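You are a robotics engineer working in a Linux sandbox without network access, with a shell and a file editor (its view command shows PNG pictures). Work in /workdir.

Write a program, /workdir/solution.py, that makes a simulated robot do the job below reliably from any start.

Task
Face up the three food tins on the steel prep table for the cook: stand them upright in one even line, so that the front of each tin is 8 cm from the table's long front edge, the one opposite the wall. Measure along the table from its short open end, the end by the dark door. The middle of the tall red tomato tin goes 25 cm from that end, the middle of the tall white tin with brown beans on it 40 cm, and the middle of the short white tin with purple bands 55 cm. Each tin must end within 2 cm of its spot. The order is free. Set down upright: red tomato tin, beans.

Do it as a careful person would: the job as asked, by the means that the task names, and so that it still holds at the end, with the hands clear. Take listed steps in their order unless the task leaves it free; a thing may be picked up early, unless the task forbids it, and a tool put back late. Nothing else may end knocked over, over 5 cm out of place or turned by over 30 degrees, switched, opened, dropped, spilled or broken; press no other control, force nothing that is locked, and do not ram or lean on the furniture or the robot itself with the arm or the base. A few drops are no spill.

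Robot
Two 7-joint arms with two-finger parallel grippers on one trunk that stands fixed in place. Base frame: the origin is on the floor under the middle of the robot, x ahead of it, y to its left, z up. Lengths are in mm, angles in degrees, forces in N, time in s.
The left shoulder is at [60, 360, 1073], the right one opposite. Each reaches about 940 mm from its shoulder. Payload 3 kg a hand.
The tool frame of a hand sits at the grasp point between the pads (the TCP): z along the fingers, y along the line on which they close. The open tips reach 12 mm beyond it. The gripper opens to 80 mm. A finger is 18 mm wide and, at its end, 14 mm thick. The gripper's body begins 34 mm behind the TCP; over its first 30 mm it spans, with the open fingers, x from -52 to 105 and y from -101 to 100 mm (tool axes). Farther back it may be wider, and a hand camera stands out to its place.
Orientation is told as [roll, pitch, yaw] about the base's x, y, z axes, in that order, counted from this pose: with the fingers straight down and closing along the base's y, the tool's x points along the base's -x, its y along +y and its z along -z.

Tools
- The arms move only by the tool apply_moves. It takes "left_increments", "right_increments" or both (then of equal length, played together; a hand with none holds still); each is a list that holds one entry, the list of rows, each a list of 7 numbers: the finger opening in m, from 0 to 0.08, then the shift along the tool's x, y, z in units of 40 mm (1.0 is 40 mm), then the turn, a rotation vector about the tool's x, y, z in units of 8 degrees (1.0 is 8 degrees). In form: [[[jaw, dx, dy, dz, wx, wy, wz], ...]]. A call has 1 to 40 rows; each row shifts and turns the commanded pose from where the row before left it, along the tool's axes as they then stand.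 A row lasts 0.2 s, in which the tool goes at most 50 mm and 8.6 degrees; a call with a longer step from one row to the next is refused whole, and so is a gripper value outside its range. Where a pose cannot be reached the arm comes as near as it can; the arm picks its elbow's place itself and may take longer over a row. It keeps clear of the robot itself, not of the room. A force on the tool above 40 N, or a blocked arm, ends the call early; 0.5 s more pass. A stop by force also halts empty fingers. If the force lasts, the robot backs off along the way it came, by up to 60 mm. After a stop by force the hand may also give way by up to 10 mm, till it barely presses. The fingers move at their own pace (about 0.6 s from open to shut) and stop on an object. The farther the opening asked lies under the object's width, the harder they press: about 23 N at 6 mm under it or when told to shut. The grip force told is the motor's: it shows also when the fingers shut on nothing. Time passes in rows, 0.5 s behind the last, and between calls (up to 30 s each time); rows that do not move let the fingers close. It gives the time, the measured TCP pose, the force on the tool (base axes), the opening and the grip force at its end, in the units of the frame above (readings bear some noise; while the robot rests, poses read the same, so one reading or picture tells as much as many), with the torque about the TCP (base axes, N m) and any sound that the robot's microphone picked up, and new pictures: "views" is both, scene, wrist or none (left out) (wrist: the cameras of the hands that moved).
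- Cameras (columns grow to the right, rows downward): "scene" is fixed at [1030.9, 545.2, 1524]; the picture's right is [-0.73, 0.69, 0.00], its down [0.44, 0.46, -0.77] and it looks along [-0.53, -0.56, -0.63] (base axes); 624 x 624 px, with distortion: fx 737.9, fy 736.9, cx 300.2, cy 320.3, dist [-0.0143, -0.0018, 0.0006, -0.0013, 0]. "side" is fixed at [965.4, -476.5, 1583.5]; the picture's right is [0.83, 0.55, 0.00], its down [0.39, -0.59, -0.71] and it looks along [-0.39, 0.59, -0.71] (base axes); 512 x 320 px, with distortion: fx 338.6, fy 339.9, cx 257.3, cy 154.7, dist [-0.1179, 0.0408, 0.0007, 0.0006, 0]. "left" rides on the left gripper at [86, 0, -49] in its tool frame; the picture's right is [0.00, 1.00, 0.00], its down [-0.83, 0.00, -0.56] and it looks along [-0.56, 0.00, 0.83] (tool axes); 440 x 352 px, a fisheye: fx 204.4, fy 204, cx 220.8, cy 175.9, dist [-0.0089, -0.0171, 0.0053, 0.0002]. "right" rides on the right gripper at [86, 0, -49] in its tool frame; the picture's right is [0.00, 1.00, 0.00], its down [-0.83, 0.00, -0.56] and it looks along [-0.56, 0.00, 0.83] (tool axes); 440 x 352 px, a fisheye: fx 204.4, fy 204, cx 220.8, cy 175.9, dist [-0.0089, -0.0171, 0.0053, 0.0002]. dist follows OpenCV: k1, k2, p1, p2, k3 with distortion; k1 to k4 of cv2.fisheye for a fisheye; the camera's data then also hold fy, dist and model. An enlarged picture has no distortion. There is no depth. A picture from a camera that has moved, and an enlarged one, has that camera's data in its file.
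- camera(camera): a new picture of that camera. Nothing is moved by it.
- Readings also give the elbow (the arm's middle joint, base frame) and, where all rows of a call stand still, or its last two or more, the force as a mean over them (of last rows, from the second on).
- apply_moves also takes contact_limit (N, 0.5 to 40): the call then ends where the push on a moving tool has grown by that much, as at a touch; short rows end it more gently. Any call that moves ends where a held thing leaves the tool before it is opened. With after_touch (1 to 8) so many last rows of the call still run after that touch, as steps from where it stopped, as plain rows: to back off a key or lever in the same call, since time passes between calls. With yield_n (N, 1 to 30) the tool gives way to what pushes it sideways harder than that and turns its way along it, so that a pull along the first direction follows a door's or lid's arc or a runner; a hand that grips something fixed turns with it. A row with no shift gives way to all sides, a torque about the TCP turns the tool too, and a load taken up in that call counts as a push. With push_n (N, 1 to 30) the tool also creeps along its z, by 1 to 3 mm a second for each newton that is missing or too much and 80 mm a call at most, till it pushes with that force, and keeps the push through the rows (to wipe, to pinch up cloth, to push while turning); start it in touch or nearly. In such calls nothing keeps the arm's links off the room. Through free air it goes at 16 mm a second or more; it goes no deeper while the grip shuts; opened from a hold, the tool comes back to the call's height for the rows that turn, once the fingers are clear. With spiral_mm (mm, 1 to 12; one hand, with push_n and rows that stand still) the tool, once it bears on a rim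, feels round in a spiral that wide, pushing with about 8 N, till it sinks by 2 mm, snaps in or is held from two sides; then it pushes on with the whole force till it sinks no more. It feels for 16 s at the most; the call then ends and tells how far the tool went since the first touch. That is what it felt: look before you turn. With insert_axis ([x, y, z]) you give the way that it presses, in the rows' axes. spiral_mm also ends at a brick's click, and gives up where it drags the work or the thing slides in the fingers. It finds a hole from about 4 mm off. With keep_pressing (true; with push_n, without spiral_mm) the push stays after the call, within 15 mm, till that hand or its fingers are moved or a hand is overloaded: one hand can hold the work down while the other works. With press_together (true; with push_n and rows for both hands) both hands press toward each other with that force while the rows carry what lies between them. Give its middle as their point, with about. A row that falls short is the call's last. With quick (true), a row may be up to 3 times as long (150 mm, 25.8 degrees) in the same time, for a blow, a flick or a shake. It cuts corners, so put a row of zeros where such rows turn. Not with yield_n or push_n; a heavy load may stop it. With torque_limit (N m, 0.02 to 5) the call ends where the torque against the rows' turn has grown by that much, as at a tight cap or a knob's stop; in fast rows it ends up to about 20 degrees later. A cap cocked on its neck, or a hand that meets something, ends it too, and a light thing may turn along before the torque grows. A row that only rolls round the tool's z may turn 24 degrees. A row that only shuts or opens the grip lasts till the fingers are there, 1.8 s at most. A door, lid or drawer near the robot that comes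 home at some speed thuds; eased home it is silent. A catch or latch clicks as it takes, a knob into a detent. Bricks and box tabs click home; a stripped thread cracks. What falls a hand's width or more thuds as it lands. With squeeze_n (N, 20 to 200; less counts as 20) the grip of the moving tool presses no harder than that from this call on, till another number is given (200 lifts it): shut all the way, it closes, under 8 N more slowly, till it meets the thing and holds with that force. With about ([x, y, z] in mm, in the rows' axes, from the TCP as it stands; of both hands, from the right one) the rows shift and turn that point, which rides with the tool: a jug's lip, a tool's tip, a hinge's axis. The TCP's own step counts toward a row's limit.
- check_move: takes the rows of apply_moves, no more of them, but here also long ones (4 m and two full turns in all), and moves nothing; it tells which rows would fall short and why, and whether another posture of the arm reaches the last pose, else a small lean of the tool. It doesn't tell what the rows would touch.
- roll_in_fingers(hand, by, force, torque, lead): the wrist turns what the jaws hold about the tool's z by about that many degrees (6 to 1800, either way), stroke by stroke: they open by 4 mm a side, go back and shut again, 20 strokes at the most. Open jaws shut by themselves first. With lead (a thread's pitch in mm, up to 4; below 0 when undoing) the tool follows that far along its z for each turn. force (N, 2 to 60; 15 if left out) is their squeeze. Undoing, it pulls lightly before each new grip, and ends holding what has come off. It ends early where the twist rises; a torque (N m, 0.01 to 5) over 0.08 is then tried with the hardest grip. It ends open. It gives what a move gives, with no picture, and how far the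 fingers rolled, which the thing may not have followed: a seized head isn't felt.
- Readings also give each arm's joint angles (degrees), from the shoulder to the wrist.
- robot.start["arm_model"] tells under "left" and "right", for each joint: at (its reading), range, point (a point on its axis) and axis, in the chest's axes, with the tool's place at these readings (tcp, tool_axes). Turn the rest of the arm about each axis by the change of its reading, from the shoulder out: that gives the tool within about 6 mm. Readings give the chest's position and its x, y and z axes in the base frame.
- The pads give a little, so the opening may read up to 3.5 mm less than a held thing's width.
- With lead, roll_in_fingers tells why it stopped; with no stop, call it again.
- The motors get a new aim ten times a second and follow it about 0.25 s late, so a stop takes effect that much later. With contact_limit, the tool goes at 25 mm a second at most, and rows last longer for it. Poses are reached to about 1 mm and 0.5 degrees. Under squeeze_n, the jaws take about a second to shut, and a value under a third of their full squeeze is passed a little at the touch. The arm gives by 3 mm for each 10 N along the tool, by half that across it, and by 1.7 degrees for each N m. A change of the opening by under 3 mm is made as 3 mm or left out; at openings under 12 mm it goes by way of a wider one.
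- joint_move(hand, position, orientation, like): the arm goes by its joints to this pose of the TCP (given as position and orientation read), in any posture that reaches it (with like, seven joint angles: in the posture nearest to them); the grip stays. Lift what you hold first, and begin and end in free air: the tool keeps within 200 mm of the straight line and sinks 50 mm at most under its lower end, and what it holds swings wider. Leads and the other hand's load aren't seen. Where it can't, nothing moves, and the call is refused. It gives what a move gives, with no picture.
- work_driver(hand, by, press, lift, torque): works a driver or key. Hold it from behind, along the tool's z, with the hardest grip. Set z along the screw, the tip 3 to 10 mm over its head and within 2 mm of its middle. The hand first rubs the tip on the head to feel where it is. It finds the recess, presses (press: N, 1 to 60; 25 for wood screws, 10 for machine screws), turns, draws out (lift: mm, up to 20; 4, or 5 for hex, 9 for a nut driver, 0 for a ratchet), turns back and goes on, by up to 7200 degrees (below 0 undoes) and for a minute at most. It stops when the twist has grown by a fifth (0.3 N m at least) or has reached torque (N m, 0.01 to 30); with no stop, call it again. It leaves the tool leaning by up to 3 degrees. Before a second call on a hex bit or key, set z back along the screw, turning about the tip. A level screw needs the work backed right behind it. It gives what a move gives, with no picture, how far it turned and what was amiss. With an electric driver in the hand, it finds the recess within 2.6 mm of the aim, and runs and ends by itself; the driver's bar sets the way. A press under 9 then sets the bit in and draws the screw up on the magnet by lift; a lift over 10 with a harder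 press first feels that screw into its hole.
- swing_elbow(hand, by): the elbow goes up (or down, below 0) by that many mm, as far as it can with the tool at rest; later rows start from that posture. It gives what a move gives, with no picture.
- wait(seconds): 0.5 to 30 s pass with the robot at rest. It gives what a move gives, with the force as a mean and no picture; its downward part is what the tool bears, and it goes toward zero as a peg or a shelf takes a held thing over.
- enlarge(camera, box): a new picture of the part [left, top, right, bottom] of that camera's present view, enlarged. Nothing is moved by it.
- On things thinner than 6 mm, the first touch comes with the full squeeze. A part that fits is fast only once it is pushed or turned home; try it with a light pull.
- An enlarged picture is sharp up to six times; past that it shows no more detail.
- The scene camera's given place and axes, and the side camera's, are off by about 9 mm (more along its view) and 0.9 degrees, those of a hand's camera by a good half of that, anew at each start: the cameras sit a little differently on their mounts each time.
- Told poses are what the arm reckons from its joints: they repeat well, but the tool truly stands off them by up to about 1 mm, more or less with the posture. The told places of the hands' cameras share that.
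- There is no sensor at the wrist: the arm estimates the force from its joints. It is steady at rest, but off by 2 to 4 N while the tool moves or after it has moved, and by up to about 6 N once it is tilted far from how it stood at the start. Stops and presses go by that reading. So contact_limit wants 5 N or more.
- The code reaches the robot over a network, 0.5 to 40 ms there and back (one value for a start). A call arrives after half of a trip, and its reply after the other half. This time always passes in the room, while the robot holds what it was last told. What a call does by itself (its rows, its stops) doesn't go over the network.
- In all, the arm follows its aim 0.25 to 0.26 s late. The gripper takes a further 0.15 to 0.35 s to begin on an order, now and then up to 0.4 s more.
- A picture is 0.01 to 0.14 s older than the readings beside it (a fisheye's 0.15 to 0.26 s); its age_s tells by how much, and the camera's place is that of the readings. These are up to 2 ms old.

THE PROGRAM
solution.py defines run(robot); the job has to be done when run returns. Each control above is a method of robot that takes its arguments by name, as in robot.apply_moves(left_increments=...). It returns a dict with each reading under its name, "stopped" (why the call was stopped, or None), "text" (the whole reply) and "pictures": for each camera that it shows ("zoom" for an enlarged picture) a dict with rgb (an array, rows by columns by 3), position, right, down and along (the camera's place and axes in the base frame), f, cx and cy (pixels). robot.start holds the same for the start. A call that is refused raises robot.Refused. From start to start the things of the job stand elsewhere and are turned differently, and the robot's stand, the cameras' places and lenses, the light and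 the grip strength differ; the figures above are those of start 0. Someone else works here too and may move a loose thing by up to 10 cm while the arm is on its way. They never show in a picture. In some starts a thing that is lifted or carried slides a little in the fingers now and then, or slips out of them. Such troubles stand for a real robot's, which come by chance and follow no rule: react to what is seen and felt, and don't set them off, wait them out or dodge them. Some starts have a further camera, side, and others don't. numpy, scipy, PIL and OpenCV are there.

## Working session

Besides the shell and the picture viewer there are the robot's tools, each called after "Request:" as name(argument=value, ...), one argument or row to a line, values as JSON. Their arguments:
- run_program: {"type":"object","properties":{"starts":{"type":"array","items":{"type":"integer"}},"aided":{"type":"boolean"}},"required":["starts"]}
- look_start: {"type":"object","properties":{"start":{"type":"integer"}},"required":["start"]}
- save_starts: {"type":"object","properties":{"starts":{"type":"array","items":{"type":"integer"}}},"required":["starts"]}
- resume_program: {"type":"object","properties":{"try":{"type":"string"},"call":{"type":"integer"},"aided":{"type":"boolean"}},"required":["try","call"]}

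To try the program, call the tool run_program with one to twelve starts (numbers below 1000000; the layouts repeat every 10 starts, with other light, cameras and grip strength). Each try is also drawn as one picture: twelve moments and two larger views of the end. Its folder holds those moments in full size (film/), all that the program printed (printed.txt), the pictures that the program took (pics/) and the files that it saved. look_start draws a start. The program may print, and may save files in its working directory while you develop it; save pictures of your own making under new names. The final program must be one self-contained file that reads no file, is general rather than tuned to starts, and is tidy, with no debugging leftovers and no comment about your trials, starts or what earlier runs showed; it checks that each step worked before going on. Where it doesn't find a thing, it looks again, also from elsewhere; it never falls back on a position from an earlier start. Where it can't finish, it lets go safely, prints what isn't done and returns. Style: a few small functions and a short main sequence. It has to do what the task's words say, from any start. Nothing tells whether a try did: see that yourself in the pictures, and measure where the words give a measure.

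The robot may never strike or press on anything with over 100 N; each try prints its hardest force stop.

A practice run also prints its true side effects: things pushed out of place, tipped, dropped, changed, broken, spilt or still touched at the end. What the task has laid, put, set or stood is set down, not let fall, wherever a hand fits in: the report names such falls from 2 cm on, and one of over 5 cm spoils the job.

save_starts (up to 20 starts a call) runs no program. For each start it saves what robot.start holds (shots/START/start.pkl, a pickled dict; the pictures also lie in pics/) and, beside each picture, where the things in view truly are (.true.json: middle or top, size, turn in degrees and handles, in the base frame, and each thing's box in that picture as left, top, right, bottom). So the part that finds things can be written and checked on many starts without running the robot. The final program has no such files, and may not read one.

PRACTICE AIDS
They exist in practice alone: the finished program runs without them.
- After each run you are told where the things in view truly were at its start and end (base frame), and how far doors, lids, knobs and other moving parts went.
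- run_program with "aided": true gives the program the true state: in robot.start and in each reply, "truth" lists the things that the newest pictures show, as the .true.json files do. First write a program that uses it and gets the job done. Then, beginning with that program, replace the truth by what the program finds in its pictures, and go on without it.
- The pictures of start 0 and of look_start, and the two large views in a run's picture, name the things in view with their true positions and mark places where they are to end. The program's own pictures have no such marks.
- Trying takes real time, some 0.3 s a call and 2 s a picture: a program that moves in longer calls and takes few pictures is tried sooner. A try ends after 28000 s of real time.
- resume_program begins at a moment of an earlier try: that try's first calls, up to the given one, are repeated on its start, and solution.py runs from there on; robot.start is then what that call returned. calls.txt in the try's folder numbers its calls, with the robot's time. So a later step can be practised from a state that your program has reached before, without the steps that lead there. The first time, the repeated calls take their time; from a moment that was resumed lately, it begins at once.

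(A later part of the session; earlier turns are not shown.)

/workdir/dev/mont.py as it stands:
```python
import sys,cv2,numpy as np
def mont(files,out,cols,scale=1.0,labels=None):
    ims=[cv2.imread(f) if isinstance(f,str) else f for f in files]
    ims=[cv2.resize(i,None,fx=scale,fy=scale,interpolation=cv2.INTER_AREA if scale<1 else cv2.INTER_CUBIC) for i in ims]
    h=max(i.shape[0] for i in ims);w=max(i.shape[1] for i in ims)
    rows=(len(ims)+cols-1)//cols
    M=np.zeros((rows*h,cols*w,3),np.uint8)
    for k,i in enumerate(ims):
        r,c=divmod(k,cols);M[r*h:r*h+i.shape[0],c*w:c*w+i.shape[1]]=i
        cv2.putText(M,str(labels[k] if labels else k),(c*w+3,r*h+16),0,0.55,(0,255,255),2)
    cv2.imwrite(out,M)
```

Request:
run_program(
  starts=[0,2],
  aided=true,
)

```text
start 0: the program ran to its end; ended at 99 s after 55 calls; force stops 0; side effects: none; picture: runs/003_start0/film.png
truly, at the start (base frame, mm): tomatoes tin middle [736.0, -96.0, 914.0], turned -155.0 degrees; front of the prep table top [705.0, -300.0, 860.0], turned -90.0 degrees; fava beans tin middle [823.0, 143.0, 914.0], turned 115.0 degrees; tea milk tin middle [679.0, -232.0, 891.0], turned 93.0 degrees
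truly, at the end (base frame, mm): tomatoes tin middle [697.0, 309.0, 914.0], turned -126.0 degrees; front of the prep table top [705.0, -300.0, 860.0], turned -90.0 degrees; fava beans tin middle [696.0, 161.0, 914.0], turned 113.0 degrees; tea milk tin middle [691.0, 10.0, 891.0], turned 81.0 degrees
truly, parts that move: roti maker switch turns from -8 (shut) to 8 (open) degrees: -8 at the start, -8 to -8 on the way, -8 at the end; mixer speed knob turns from 0 (shut) to 135 (open) degrees: 0 at the start, 0 to 0 on the way, 0 at the end; roti maker lid turns from 0 (shut) to 100 (open) degrees: 100 at the start, 100 to 100 on the way, 100 at the end
.8, 1.0]
down tea milk tin right t 83.2 err [-0.6 -0.4 -0.2] [-0.  -0.1  0. ] None [0.5, 0.7, 1.6] [0.0, -0.11, 0.09] 79.9 0.0 [8.5, 26.8, 3.3, 108.7, -2.1, 44.6, 1.2]
shut tea milk tin right t 84.9 err [ 0.  -0.2  0. ] [0. 0. 0.] None [0.3, 0.8, 1.4] [-0.02, -0.06, 0.11] 61.1 23.0 [8.5, 26.8, 3.3, 108.8, -2.1, 44.6, 1.2]
lift tea milk tin right t 86.0 err [0.6 0.7 0.2] [-0.  -0.1  0. ] None [-0.7, 0.7, -3.7] [-0.08, -0.11, 0.02] 61.1 23.1 [8.5, 25.1, 3.4, 108.1, -1.9, 47.1, 1.3]
carry tea milk tin right t 89.2 err [-1.4 -0.2  0.3] [0.  0.2 0.1] None [-0.5, -2.2, -2.5] [0.15, -0.11, 0.05] 61.1 23.1 [27.0, 41.7, 4.7, 80.2, -3.8, 58.1, 32.4]
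set tea milk tin right t 91.5 err [ 0.1 -0.   6.2] [0.  0.2 0.1] stopped in row 9 (right hand): the force on the tool changed by as much as was asked; the commanded pose now lies on the row's line, as far along as the tool got [-0.9, 0.2, -2.1] [-0.12, -0.18, 0.04] 61.1 23.3 [26.9, 43.5, 4.6, 80.1, -3.9, 56.3, 32.3]
t: 91.5
left_position: [350.5, 399.0, 1250.6]
left_orientation: [0.0, 0.0, 0.0]
left_force: [0.5, 1.3, 0.4]
left_wrist_torque: [-0.04, 0.04, -0.04]
left_opening: 79.9
left_finger_force: 0.0
left_joint angles: [-12.1, -46.7, 2.7, 132.8, 2.0, 93.8, -10.1]
left_elbow: [-109.0, 320.1, 1349.9]
right_position: [691.1, 10.0, 895.2]
right_orientation: [0.0, -0.2, 0.1]
right_force: [-0.9, 0.2, -2.1]
right_wrist_torque: [-0.12, -0.18, 0.04]
right_opening: 61.1
right_finger_force: 23.3
right_joint angles: [26.9, 43.5, 4.6, 80.1, -3.9, 56.3, 32.3]
right_elbow: [303.9, -228.0, 1245.0]
right joints allow a turn about the tool's z of: [100.0, -260.0]
chest position: [-0.1, -0.1, 1072.9]
chest axes: [[1.0, 0.0, 0.0], [0.0, 1.0, 0.0], [0.0, 0.0, 1.0]]
stopped in row 9 (right hand): the force on the tool changed by as much as was asked; the commanded pose now lies on the row's line, as far along as the tool got
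open tea milk tin right t 92.4 err [0.  0.  0.2] [0. 0. 0.] None [-0.8, 0.2, -0.3] [-0.11, -0.14, 0.0] 79.9 0.0 [26.9, 43.5, 4.6, 80.1, -3.9, 56.3, 32.3]
up tea milk tin right t 93.9 err [-0.5  0.2 -0.3] [0.1 0.2 0.1] None [-0.3, 0.8, -2.5] [-0.13, 0.0, -0.06] 79.9 0.0 [26.8, 39.2, 4.9, 78.2, -3.5, 62.5, 32.1]
up2 tea milk tin right t 95.2 err [1.  0.2 0.4] [-0.2 -0.3 -0.2] None [-0.1, -0.7, -1.3] [-0.04, -0.07, -0.03] 79.9 0.1 [27.2, 36.5, 5.1, 61.3, -3.0, 82.6, 31.9]
park right t 98.6 err [-0.3  0.8 -1.3] [ 0.2  0.1 -0.1] None [0.5, 0.9, -0.7] [-0.05, 0.12, -0.03] 79.9 0.0 [11.0, -48.2, -11.2, 133.1, -8.2, 94.5, 2.9]

start 2: the program ran to its end; ended at 101 s after 55 calls; force stops 0; side effects: none; picture: runs/003_start2/film.png
truly, at the start (base frame, mm): tomatoes tin middle [803.0, -136.0, 914.0], turned 112.0 degrees; front of the prep table top [852.0, -279.0, 860.0], turned -45.0 degrees; fava beans tin middle [614.0, 107.0, 914.0], turned -124.0 degrees; tea milk tin middle [907.0, -279.0, 891.0], turned 103.0 degrees; steel tumbler middle [566.0, 283.0, 910.0], turned -45.0 degrees; roti maker switch middle [737.0, 182.0, 888.0], turned to -8.0 degrees (shut -8.0, open 8.0); mixer jar lid middle [693.0, 537.0, 1187.0], turned -135.0 degrees; mixer jar middle [675.0, 520.0, 1083.0], turned -135.0 degrees; yoghurt jug middle [474.0, 386.0, 940.0], turned -105.0 degrees; mixer speed knob middle [625.0, 470.0, 922.0], turned to 0.0 degrees (shut 0.0, open 135.0); roti maker middle [854.0, 274.0, 902.0], turned -45.0 degrees; roti maker lid middle [964.0, 384.0, 1066.0], turned to 100.0 degrees (shut 0.0, open 100.0); mixer grinder middle [693.0, 537.0, 939.0], turned -45.0 degrees; mixer grinder plug middle [895.0, 612.0, 1060.0], turned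 -45.0 degrees
truly, at the end (base frame, mm): tomatoes tin middle [415.0, 146.0, 914.0], turned 150.0 degrees; front of the prep table top [852.0, -279.0, 860.0], turned -45.0 degrees; fava beans tin middle [522.0, 40.0, 914.0], turned -134.0 degrees; tea milk tin middle [623.0, -69.0, 891.0], turned 143.0 degrees; yoghurt jug middle [474.0, 386.0, 940.0], turned -105.0 degrees; mixer jar lid middle [693.0, 537.0, 1187.0], turned -135.0 degrees; mixer jar middle [675.0, 520.0, 1083.0], turned -135.0 degrees; steel tumbler middle [566.0, 283.0, 910.0], turned -45.0 degrees; mixer speed knob middle [625.0, 470.0, 922.0], turned to 0.0 degrees (shut 0.0, open 135.0)
truly, parts that move: roti maker switch turns from -8 (shut) to 8 (open) degrees: -8 at the start, -8 to -8 on the way, -8 at the end; mixer speed knob turns from 0 (shut) to 135 (open) degrees: 0 at the start, 0 to 0 on the way, 0 at the end; roti maker lid turns from 0 (shut) to 100 (open) degrees: 100 at the start, 100 to 100 on the way, 100 at the end
, 39.3, 0.9]
down tea milk tin right t 84.9 err [ 0.1 -0.6  0.4] [-0.  -0.2  0.1] None [0.9, 0.4, 0.4] [0.07, 0.2, 0.01] 79.9 0.1 [4.4, 56.8, 1.6, 63.1, -2.1, 35.0, 0.9]
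shut tea milk tin right t 86.5 err [-0.1  0.   0. ] [0. 0. 0.] None [0.6, 0.6, 0.3] [0.08, 0.18, 0.02] 61.2 31.0 [4.4, 56.8, 1.6, 63.1, -2.1, 35.0, 0.9]
lift tea milk tin right t 87.5 err [0.1 0.9 0.5] [ 0.2  0.1 -0.1] None [0.3, 1.1, -2.7] [0.07, 0.09, -0.13] 61.2 30.5 [4.4, 54.9, 1.8, 63.7, -1.9, 36.0, 0.9]
carry tea milk tin right t 91.6 err [-0.2 -1.  -0.2] [-0.  -0.2  0. ] None [1.6, 0.7, -3.3] [0.12, 0.16, 0.15] 61.2 30.8 [0.9, 20.8, 25.7, 125.9, 0.6, 11.7, -22.3]
set tea milk tin right t 94.0 err [0.1 0.5 5.9] [-0.  -0.1  0. ] stopped in row 9 (right hand): the force on the tool changed by as much as was asked; the commanded pose now lies on the row's line, as far along as the tool got [0.6, 1.4, -2.6] [0.08, -0.01, 0.11] 61.2 30.9 [2.4, 23.3, 24.2, 125.8, -0.6, 9.3, -21.6]
t: 94.0
left_position: [350.5, 399.4, 1250.2]
left_orientation: [0.2, -0.1, -0.3]
left_force: [-0.9, -0.4, 0.6]
left_wrist_torque: [0.05, -0.05, 0.06]
left_opening: 79.9
left_finger_force: 0.0
left_joint angles: [7.5, -47.5, -9.0, 132.8, -6.9, 94.2, 0.6]
left_elbow: [-115.0, 395.9, 1346.0]
right_position: [623.0, -69.2, 906.4]
right_orientation: [0.0, -25.2, 45.0]
right_force: [0.6, 1.4, -2.6]
right_wrist_torque: [0.08, -0.01, 0.11]
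right_opening: 61.2
right_finger_force: 30.9
right_joint angles: [2.4, 23.3, 24.2, 125.8, -0.6, 9.3, -21.6]
right_elbow: [252.0, -318.2, 1334.0]
right joints allow a turn about the tool's z of: [180.0, -230.0]
chest position: [-0.0, 0.1, 1073.1]
chest axes: [[1.0, 0.0, 0.0], [0.0, 1.0, 0.0], [0.0, 0.0, 1.0]]
stopped in row 9 (right hand): the force on the tool changed by as much as was asked; the commanded pose now lies on the row's line, as far along as the tool got
open tea milk tin right t 95.0 err [-0.1 -0.1  0. ] [0. 0. 0.] None [0.4, 1.0, -2.3] [0.09, 0.04, 0.1] 79.9 0.0 [2.3, 23.3, 24.2, 125.8, -0.6, 9.3, -21.6]
up tea milk tin right t 96.3 err [-0.7 -0.8  0.4] [-0.1  0.  -0. ] None [1.5, 1.8, -2.0] [0.14, 0.15, -0.08] 79.9 0.0 [-1.1, 17.0, 28.1, 125.8, 2.8, 15.2, -23.4]
up2 tea milk tin right t 97.7 err [-0.4  0.1 -0.5] [-0.  -0.1  0. ] None [1.4, 1.3, -2.5] [0.15, 0.13, 0.05] 79.9 0.0 [-4.6, 3.5, 31.3, 118.6, 10.6, 34.8, -26.3]
park right t 100.6 err [ 0.8 -0.3 -1. ] [0.3 0.3 0. ] None [-0.2, 1.5, -1.5] [0.14, 0.17, 0.01] 79.9 0.0 [-20.2, -47.3, 7.3, 133.1, 5.7, 93.7, -14.9]
```

```bash
cd /workdir; ls runs/003_start0 runs/003_start0/pics; head -c 9000 runs/003_start0/printed.txt
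```

```text
runs/003_start0:
calls.txt
film
film.png
log.pkl
pics
printed.txt
solution.py

runs/003_start0/pics:
000_left.json
000_left.png
000_right.json
000_right.png
000_scene.json
000_scene.png
000_side.json
000_side.png
001_left.json
001_left.png
002_right.json
002_right.png
007_left.json
007_left.png
010_right.json
010_right.png
012_right.json
012_right.png
014_left.json
014_left.png
016_left.json
016_left.png
017_left.json
017_left.png
017_scene.json
017_scene.png
018_zoom.json
018_zoom.png
020_left.json
020_left.png
023_left.json
023_left.png
023_scene.json
023_scene.png
026_left.json
026_left.png
030_left.json
030_left.png
034_left.json
034_left.png
036_left.json
036_left.png
037_left.json
037_left.png
037_scene.json
037_scene.png
038_zoom.json
038_zoom.png
040_left.json
040_left.png
043_left.json
043_left.png
043_scene.json
043_scene.png
044_left.json
044_left.png
048_left.json
048_left.png
052_right.json
052_right.png
053_right.json
053_right.png
055_right.json
055_right.png
055_scene.json
055_scene.png
056_zoom.json
056_zoom.png
058_right.json
058_right.png
061_right.json
061_right.png
061_scene.json
061_scene.png
062_right.json
062_right.png
066_right.json
066_right.png
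raise left t 1.4 err [-0.3  0.5 -0.3] [-0.1  0.2 -0. ] None [-0.3, 0.5, 0.4] [0.02, -0.03, -0.03] 79.9 0.1 [1.9, -6.9, 2.4, 97.7, 2.0, 108.9, 4.6]
raise right t 2.6 err [ 0.2 -0.4 -0.1] [-0.1  0.2  0.1] None [-0.9, -0.3, -1.5] [-0.11, 0.0, -0.07] 79.9 0.1 [11.0, 4.4, 4.3, 84.2, 5.0, 110.5, 16.2]
{'stopped': None, 'text': 'right hand would fall short: row 1 (row 1: the arm is stretched; short by 517.0 mm and 14.0 degrees; no clear posture reaches the last pose from here)', 'right hand would fall short': 'row 1 (row 1: the arm is stretched; short by 517.0 mm and 14.0 degrees; no clear posture reaches the last pose from here)', 'pictures': {}}
{'stopped': None, 'text': 'right hand would fall short: row 1 (row 1: the arm is stretched; short by 93.0 mm and 4.0 degrees; no clear posture reaches the last pose from here; it does with the tool turned by [0.0, -30.0, 0.0] degrees about the base axes)', 'right hand would fall short': 'row 1 (row 1: the arm is stretched; short by 93.0 mm and 4.0 degrees; no clear posture reaches the last pose from here; it does with the tool turned by [0.0, -30.0, 0.0] degrees about the base axes)', 'pictures': {}}
{'stopped': None, 'text': 'every row is in reach', 'every row is in reach': '', 'pictures': {}}
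park right t 4.6 err [-0.7  1.   0.1] [ 0.4 -0.2 -0.4] None [0.4, 0.3, -0.2] [-0.12, 0.04, -0.09] 79.9 0.1 [3.3, -47.2, -6.8, 132.8, -4.6, 94.3, -1.3]
survey left t 6.7 err [-13.1  -6.2   3.5] [ 0.1  0.1 -0.1] None [0.5, 0.5, -0.8] [0.06, 0.08, -0.06] 79.9 0.1 [-3.0, 47.2, -1.4, 24.2, -0.6, 128.4, -4.5]
park left t 9.6 err [-0.4 -0.8  0.3] [0.1 0.2 0.3] None [-0.1, -0.3, 0.4] [0.18, -0.03, 0.01] 79.9 0.1 [-3.9, -47.0, -2.3, 133.1, -1.7, 93.6, -5.3]
survey right t 13.5 err [ -87.7 -119.5   10.6] [-0.2  4.8 -0.1] None [-0.2, -0.9, 0.5] [-0.02, -0.05, -0.09] 79.9 0.1 [24.1, 43.4, 13.8, 31.6, -0.9, 118.5, 35.0]
survey right t 14.8 err [ 0.1  0.1 -0.6] [ 0.2 -0.3  0.1] None [-1.2, -0.3, -0.6] [-0.04, -0.09, -0.11] 79.9 0.1 [11.7, 30.5, 10.8, 55.3, -1.6, 104.3, 21.2]
park right t 17.6 err [-0.3  0.6 -0.7] [0.1 0.2 0.1] None [0.2, 1.2, -0.2] [-0.2, -0.01, 0.02] 79.9 0.1 [-0.9, -47.1, -4.2, 133.2, -3.0, 93.6, -4.0]
high tomatoes tin left t 21.8 err [-1.7 -1.2  0.1] [ 0.2 -0.1 -0.2] None [1.0, 0.0, 0.2] [0.03, 0.12, -0.03] 79.9 0.2 [24.6, 48.2, 18.9, 50.4, -15.6, 69.2, 5.3]
side tomatoes tin left t 23.6 err [ 0.   0.6 -0.5] [0.1 0.  0.3] None [0.7, 0.2, 0.8] [0.08, -0.01, 0.03] 79.9 0.0 [31.7, 51.6, 8.0, 52.6, -17.3, 66.3, 48.0]
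pre tomatoes tin left t 25.4 err [-0.5 -0.4  0.2] [-0.3  0.  -0.4] None [1.1, -0.3, 0.5] [0.22, 0.16, -0.1] 79.9 0.0 [23.0, 48.9, 18.5, 60.6, -16.0, 58.4, 6.1]
{'stopped': None, 'text': '1.40 times; it has an f, cx and cy of its own', '1.40 times; it has an f, cx and cy of its own': ''} {'position': array([ 656. ,  -43.9, 1029.4]), 'right': array([ 0.5649,  0.8252, -0.003 ]), 'down': array([ 0.5493, -0.3733,  0.7477]), 'along': array([ 0.6159, -0.4239, -0.6641]), 'f': 287.0, 'cx': 222.0, 'cy': 120.4, 'age_s': 0.176, 'rgb': (440, 440, 3)}
pre2 tomatoes tin left t 26.2 err [0.9 0.4 0.3] [-0.1  0.   0.2] None [0.9, 0.2, 0.2] [0.15, 0.15, -0.13] 79.9 0.1 [23.1, 49.1, 18.3, 60.2, -16.0, 58.5, 6.5]
down tomatoes tin left t 28.9 err [-0.1 -0.5 -0.9] [0.4 0.  0. ] None [1.8, 0.5, -0.3] [-0.01, 0.11, 0.06] 79.9 0.1 [23.4, 51.6, 17.2, 63.8, -17.0, 52.5, 7.5]
shut tomatoes tin left t 30.5 err [0.3 0.4 0.1] [-0.2  0.1  0.1] None [1.7, 0.8, -0.5] [-0.03, 0.09, 0.06] 73.6 22.8 [23.3, 51.6, 17.3, 63.9, -16.9, 52.4, 7.4]
lift tomatoes tin left t 31.6 err [-0.6 -0.2 -0.2] [0.2 0.  0.1] None [0.4, -0.3, -6.0] [0.18, 0.01, -0.11] 73.6 23.5 [23.3, 50.3, 17.5, 63.0, -16.5, 54.5, 7.2]
via tomatoes tin left t 33.8 err [1.4 1.3 0.7] [-0.3 -0.2 -0.3] None [0.9, 0.4, -5.0] [0.07, -0.08, -0.12] 73.6 23.3 [6.7, 25.8, 22.4, 104.8, -12.1, 37.8, 0.3]
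via tomatoes tin left t 35.9 err [-1.  -0.2 -0.7] [ 0.  -0.2  0.1] None [0.9, 1.9, -4.7] [0.03, 0.07, 0.01] 73.6 23.1 [4.2, 16.3, 13.0, 117.6, -11.8, 33.2, 20.9]
carry tomatoes tin left t 37.8 err [0.3 0.4 0.4] [0.2 0.1 0.1] None [-0.7, -0.5, -5.3] [0.17, -0.22, 0.04] 73.6 22.6 [-6.1, 16.5, 10.8, 117.3, -5.8, 32.3, 4.0]
set tomatoes tin left t 40.3 err [ 0.2 -0.8  5.2] [ 0.2  0.2 -0. ] stopped in row 9 (left hand): the force on the tool changed by as much as was asked; the commanded pose now lies on the row's line, as far along as the tool got [-0.4, -0.4, -3.1] [0.12, -0.19, 0.09] 73.6 23.4 [-5.6, 18.5, 10.3, 117.9, -6.7, 29.6, 4.8]
t: 40.3
left_position: [697.2, 309.2, 948.6]
left_orientation: [0.2, -14.4, -4.5]
left_force: [-0.4, -0.4, -3.1]
left_wrist_torque: [0.12, -0.19, 0.09]
left_opening: 73.6
left_finger_force: 23.4
left_joint angles: [-5.6, 18.5, 10.3, 117.9, -6.7, 29.6, 4.8]
left_elbow: [237.9, 363.0, 1347.0]
right_position: [349.9, -399.6, 1249.6]
right_orientation: [-0.1, 0.0, 0.0]
right_force: [-0.1, 0.6, -0.4]
right_wrist_torque: [-0.22, -0.06, -0.08]
right_opening: 79.9
right_finger_force: 0.1
right_joint angles: [-0.9, -46.9, -4.1, 133.0, -3.1, 93.7, -4.0]
right_elbow: [-115.0, -363.0, 1348.9]
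left joints allow a turn about the tool's z of: [240.0, -150.0]
chest position: [0.0, -0.1, 1072.9]
chest axes: [[1.0, 0.0, -0.0001], [0.0, 1.0, 0.0], [0.0001, 0.0, 1.0]]
stopped in row 9 (left hand): the force on the tool changed by as much as was asked; the commanded pose now lies on the row's line, as far along as the tool got
open tomatoes tin left t 41.4 err [0.  0.  0.2] [0. 0. 0.] None [-0.6, -0.3, 0.0] [0.14, -0.16, 0.08] 79.9 0.1 [-5.6, 18.5, 10.3, 117.9, -6.7, 29.6, 4.8]
up tomatoes tin left t 42.8 err [-0.5  0.3  0. ] [-0.2 -0.2  0.2] None [0.7, -0.5, -0.2] [0.27, 0.09, -0.04] 79.9 0.0 [-6.4, 13.6, 11.3, 115.9, -4.0, 36.8, 2.8]
up2 tomatoes tin left t 44.0 err [-0.1  0.9  0.2] [-0.3  0.  -0.3] None [0.8, -0.4, 0.0] [0.07, 0.04, 0.01] 79.9 0.0 [-6.8, 7.5, 11.6, 109.0, -1.6, 49.5, 0.6]
park left t 46.5 err [ 0.2 -0.9 -1.6] [-0.1  0.4 -0.1] None [-0.1, -0.4, -0.7] [0.15, -0.05, -0.09] 79.9 0.1 [-11.0, -47.1, 1.9, 133.5, 1.6, 93.2, -9.6]
high fava beans tin left t 50.1 err [-0.9  2.4 -1.8] [ 0.4 -0.4  0.1] None [1.0, 0.1, 1.3] [0.11, 0.27, -0.14] 79.9 0.2 [8.6, 49.0, 15.2, 46.2, -12.3, 79.0, 3.9]
side fava beans tin left t 51.9 err [ 0.5 -0.9 -1.1] [-0.4 -0.2 -0. ] None [-0.5, -0.3, 0.0] [0.06, -0.06, 0.05] 79.9 0.1 [12.8, 49.5, 7.4, 54.7, -10.6, 70.7, 44.5]
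pre fava beans tin left t 53.4 err [0.  0.1 0.4] [ 0.1 -0.2 -0.3] None [0.7, 0.9, 0.3] [-0.06, 0.1, 0.0] 79.9 0.1 [7.2, 48.3, 15.0, 58.6, -12.2, 67.2, 4.5]
pre2 fava beans tin left t 54.2 err [-0.3  0.2 -0.4] [ 0.  -0.2  0.3] None [0.8, 0.6, 0.1] [-0.03, 0.07, 0.0] 79.9 0.1 [7.3, 48.3, 14.8, 58.8, -12.1, 67.2, 5.1]
down fava beans tin left t 57.2 err [ 0.1  0.8 -0.9] [-0.2  0.1  0.4] None [-0.8, 0.5, 0.3] [0.09, -0.03, 0.1] 79.9 0.1 [7.0, 50.5, 14.2, 63.6, -12.5, 59.8, 5.6]
shut fava beans tin left t 58.8 err [ 0.9 -0.7  0.8] [ 0.1  0.2 -0. ] None [-0.9, -0.1, 2.2] [0.14, -0.06, 0.06] 73.6 22.9 [7.1, 50.5, 14.2, 63.4, -12.5, 59.9, 5.6]
lift fava beans tin left t 59.9 err [-0.3 -0.2 -1.1] [ 0.1 -0.2 -0.2] None [-0.2, 0.8, -5.8] [0.07, 0.05, -0.08] 73.6 23.3 [7.3, 49.6, 14.3, 62.0, -12.4, 62.6, 5.0]
carry fava beans tin left t 61.9 err [0.1 0.  1.1] [-0.1 -0.1  0.2] None [0.4, 0.3, -5.1] [0.17, 0.08, 0.0] 73.6 22.9 [-0.5, 24.5, 19.7, 104.4, -11.1, 45.7, 7.2]
set fava beans tin left t 64.5 err [0.3 0.4 6.1] [ 0.2  0.1 -0.4] stopped in row 10 (left hand): the force on the tool changed by as much as was asked; the commanded pose now lies on the row's line, as far along as the tool got [1.5, 1.0, -3.9] [0.01, 0.15, -0.01] 73.6 23.1 [0.0, 26.1, 19.0, 105.2, -12.3, 43.1, 7.4]
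t: 64.5
left_position: [697.3, 160.4, 945.6]
left_orientation: [0.2, -7.4, -17.8]
left_force: [1.5, 1.0, -3.9]
left_wrist_torque: [0.01, 0.15, -0.01]
left_opening: 73.6
left_finger_force: 23.1
left_joint angles: [0.0, 26.1, 19.0, 105.2, -12.3, 43.1, 7.4]
left_elbow: [269.0, 332.9, 1322.0]
right_position: [349.9, -399.5, 1249.6]
right_orientation: [-0.1, 0.0, 0.0]
right_force: [0.6, 1.4, 0.5]
right_wrist_torque: [-0.14, 0.16, 0.08]
right_opening: 79.9
right_finger_force: 0.0
right_joint angles: [-0.9, -46.9, -4.1, 133.0, -3.1, 93.7, -4.0]
right_elbow: [-114.0, -362.9, 1349.0]
left joints allow a turn about the tool's z of: [240.0, -120.0]
chest position: [0.0, 0.0, 1072.9]
chest axes: [[1.0, 0.0, -0.0001], [0.0, 1.0, -0.0001], [0.0001, 0.0001, 1.0]]
stopped in row 10 (left hand): the force on the tool changed by as much as was asked; the commanded pose now lies on the row's line, as far along as the tool got
open fava beans tin left t 65.4 err [ 0.  -0.1  0.2] [0. 0. 0.] None [1.2, 0.5, -0.4] [0.06, 0.18, -0.05] 79.9 0.1 [0.0, 26.1, 19.0, 105.2, -12.3, 43.1, 7.4]
up fava beans tin left t 66.7 err [-0.6 -0.1 -0.1] [-0.2 -0.1  0.2] None [0.0, 0.6, 0.1] [0.02, 0.03, 0.0] 79.9 0.1 [-0.7, 21.7, 20.2, 102.9, -9.4, 49.8, 6.1]
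up2 fava beans tin left t 68.2 err [-0.1 -0.4  0.1] [ 0.2  0.1 -0.3] None [0.7, 0.8, 0.0] [0.0, 0.2, -0.03] 79.9 0.1 [-0.8, 
```

View /workdir/runs/003_start2/film.png

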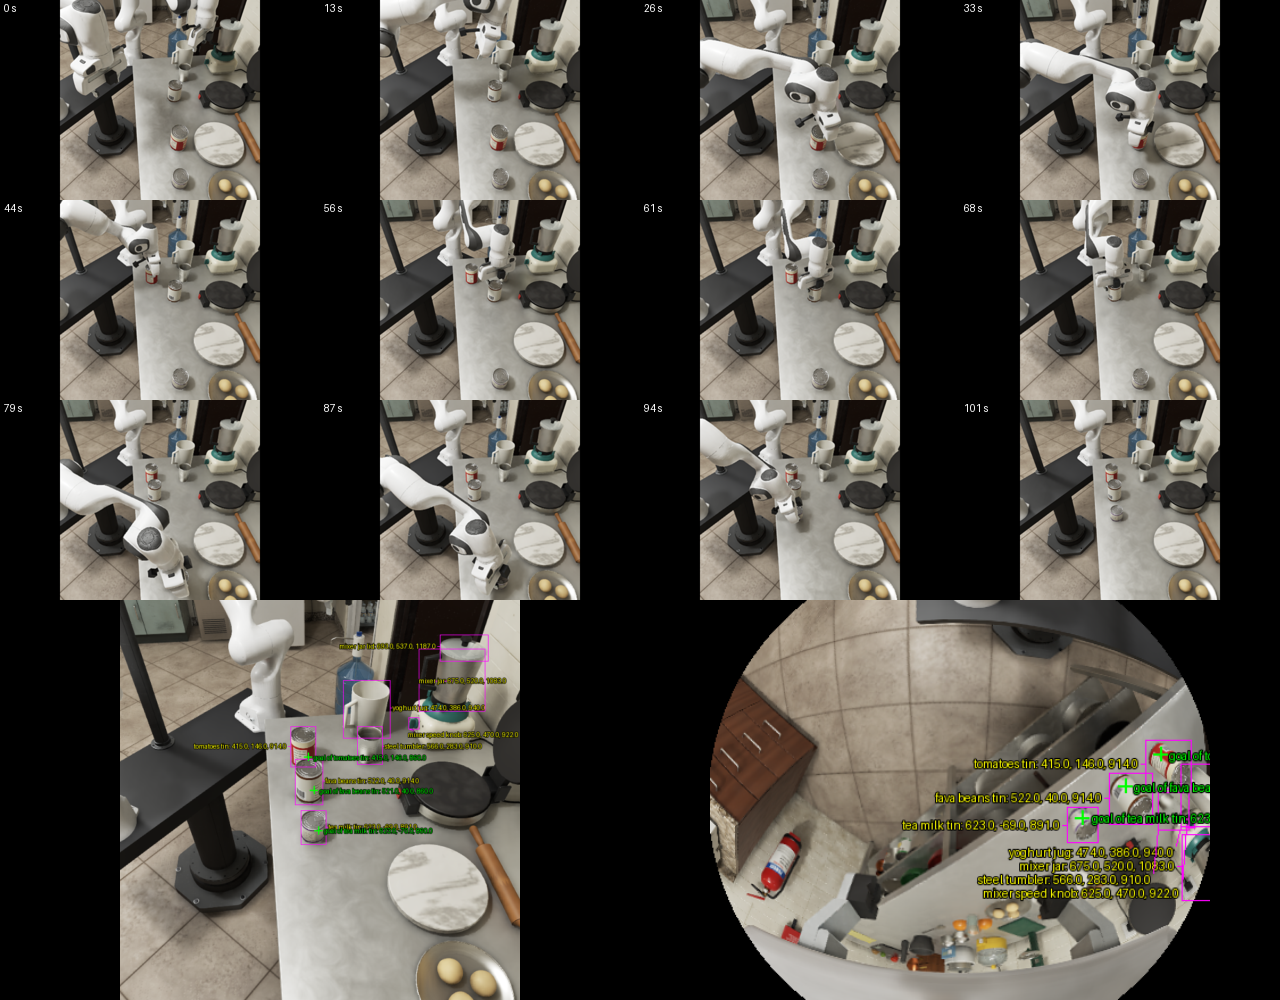

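```bash
cd /workdir/dev; python3 -c "
from mont import *
import glob
f=[x for x in sorted(glob.glob('../runs/003_start2/pics/*.png')) if 'scene' not in x and 'side' not in x and '000_' not in x and 'zoom' not in x]
mont(f[:20],'m.png',4,1,[x.split('/')[-1] for x in f])
f=sorted(glob.glob('../runs/003_start*/pics/*zoom.png'))
mont(f,'m2.png',3,1.2)
"
```

```text
(no output)
```

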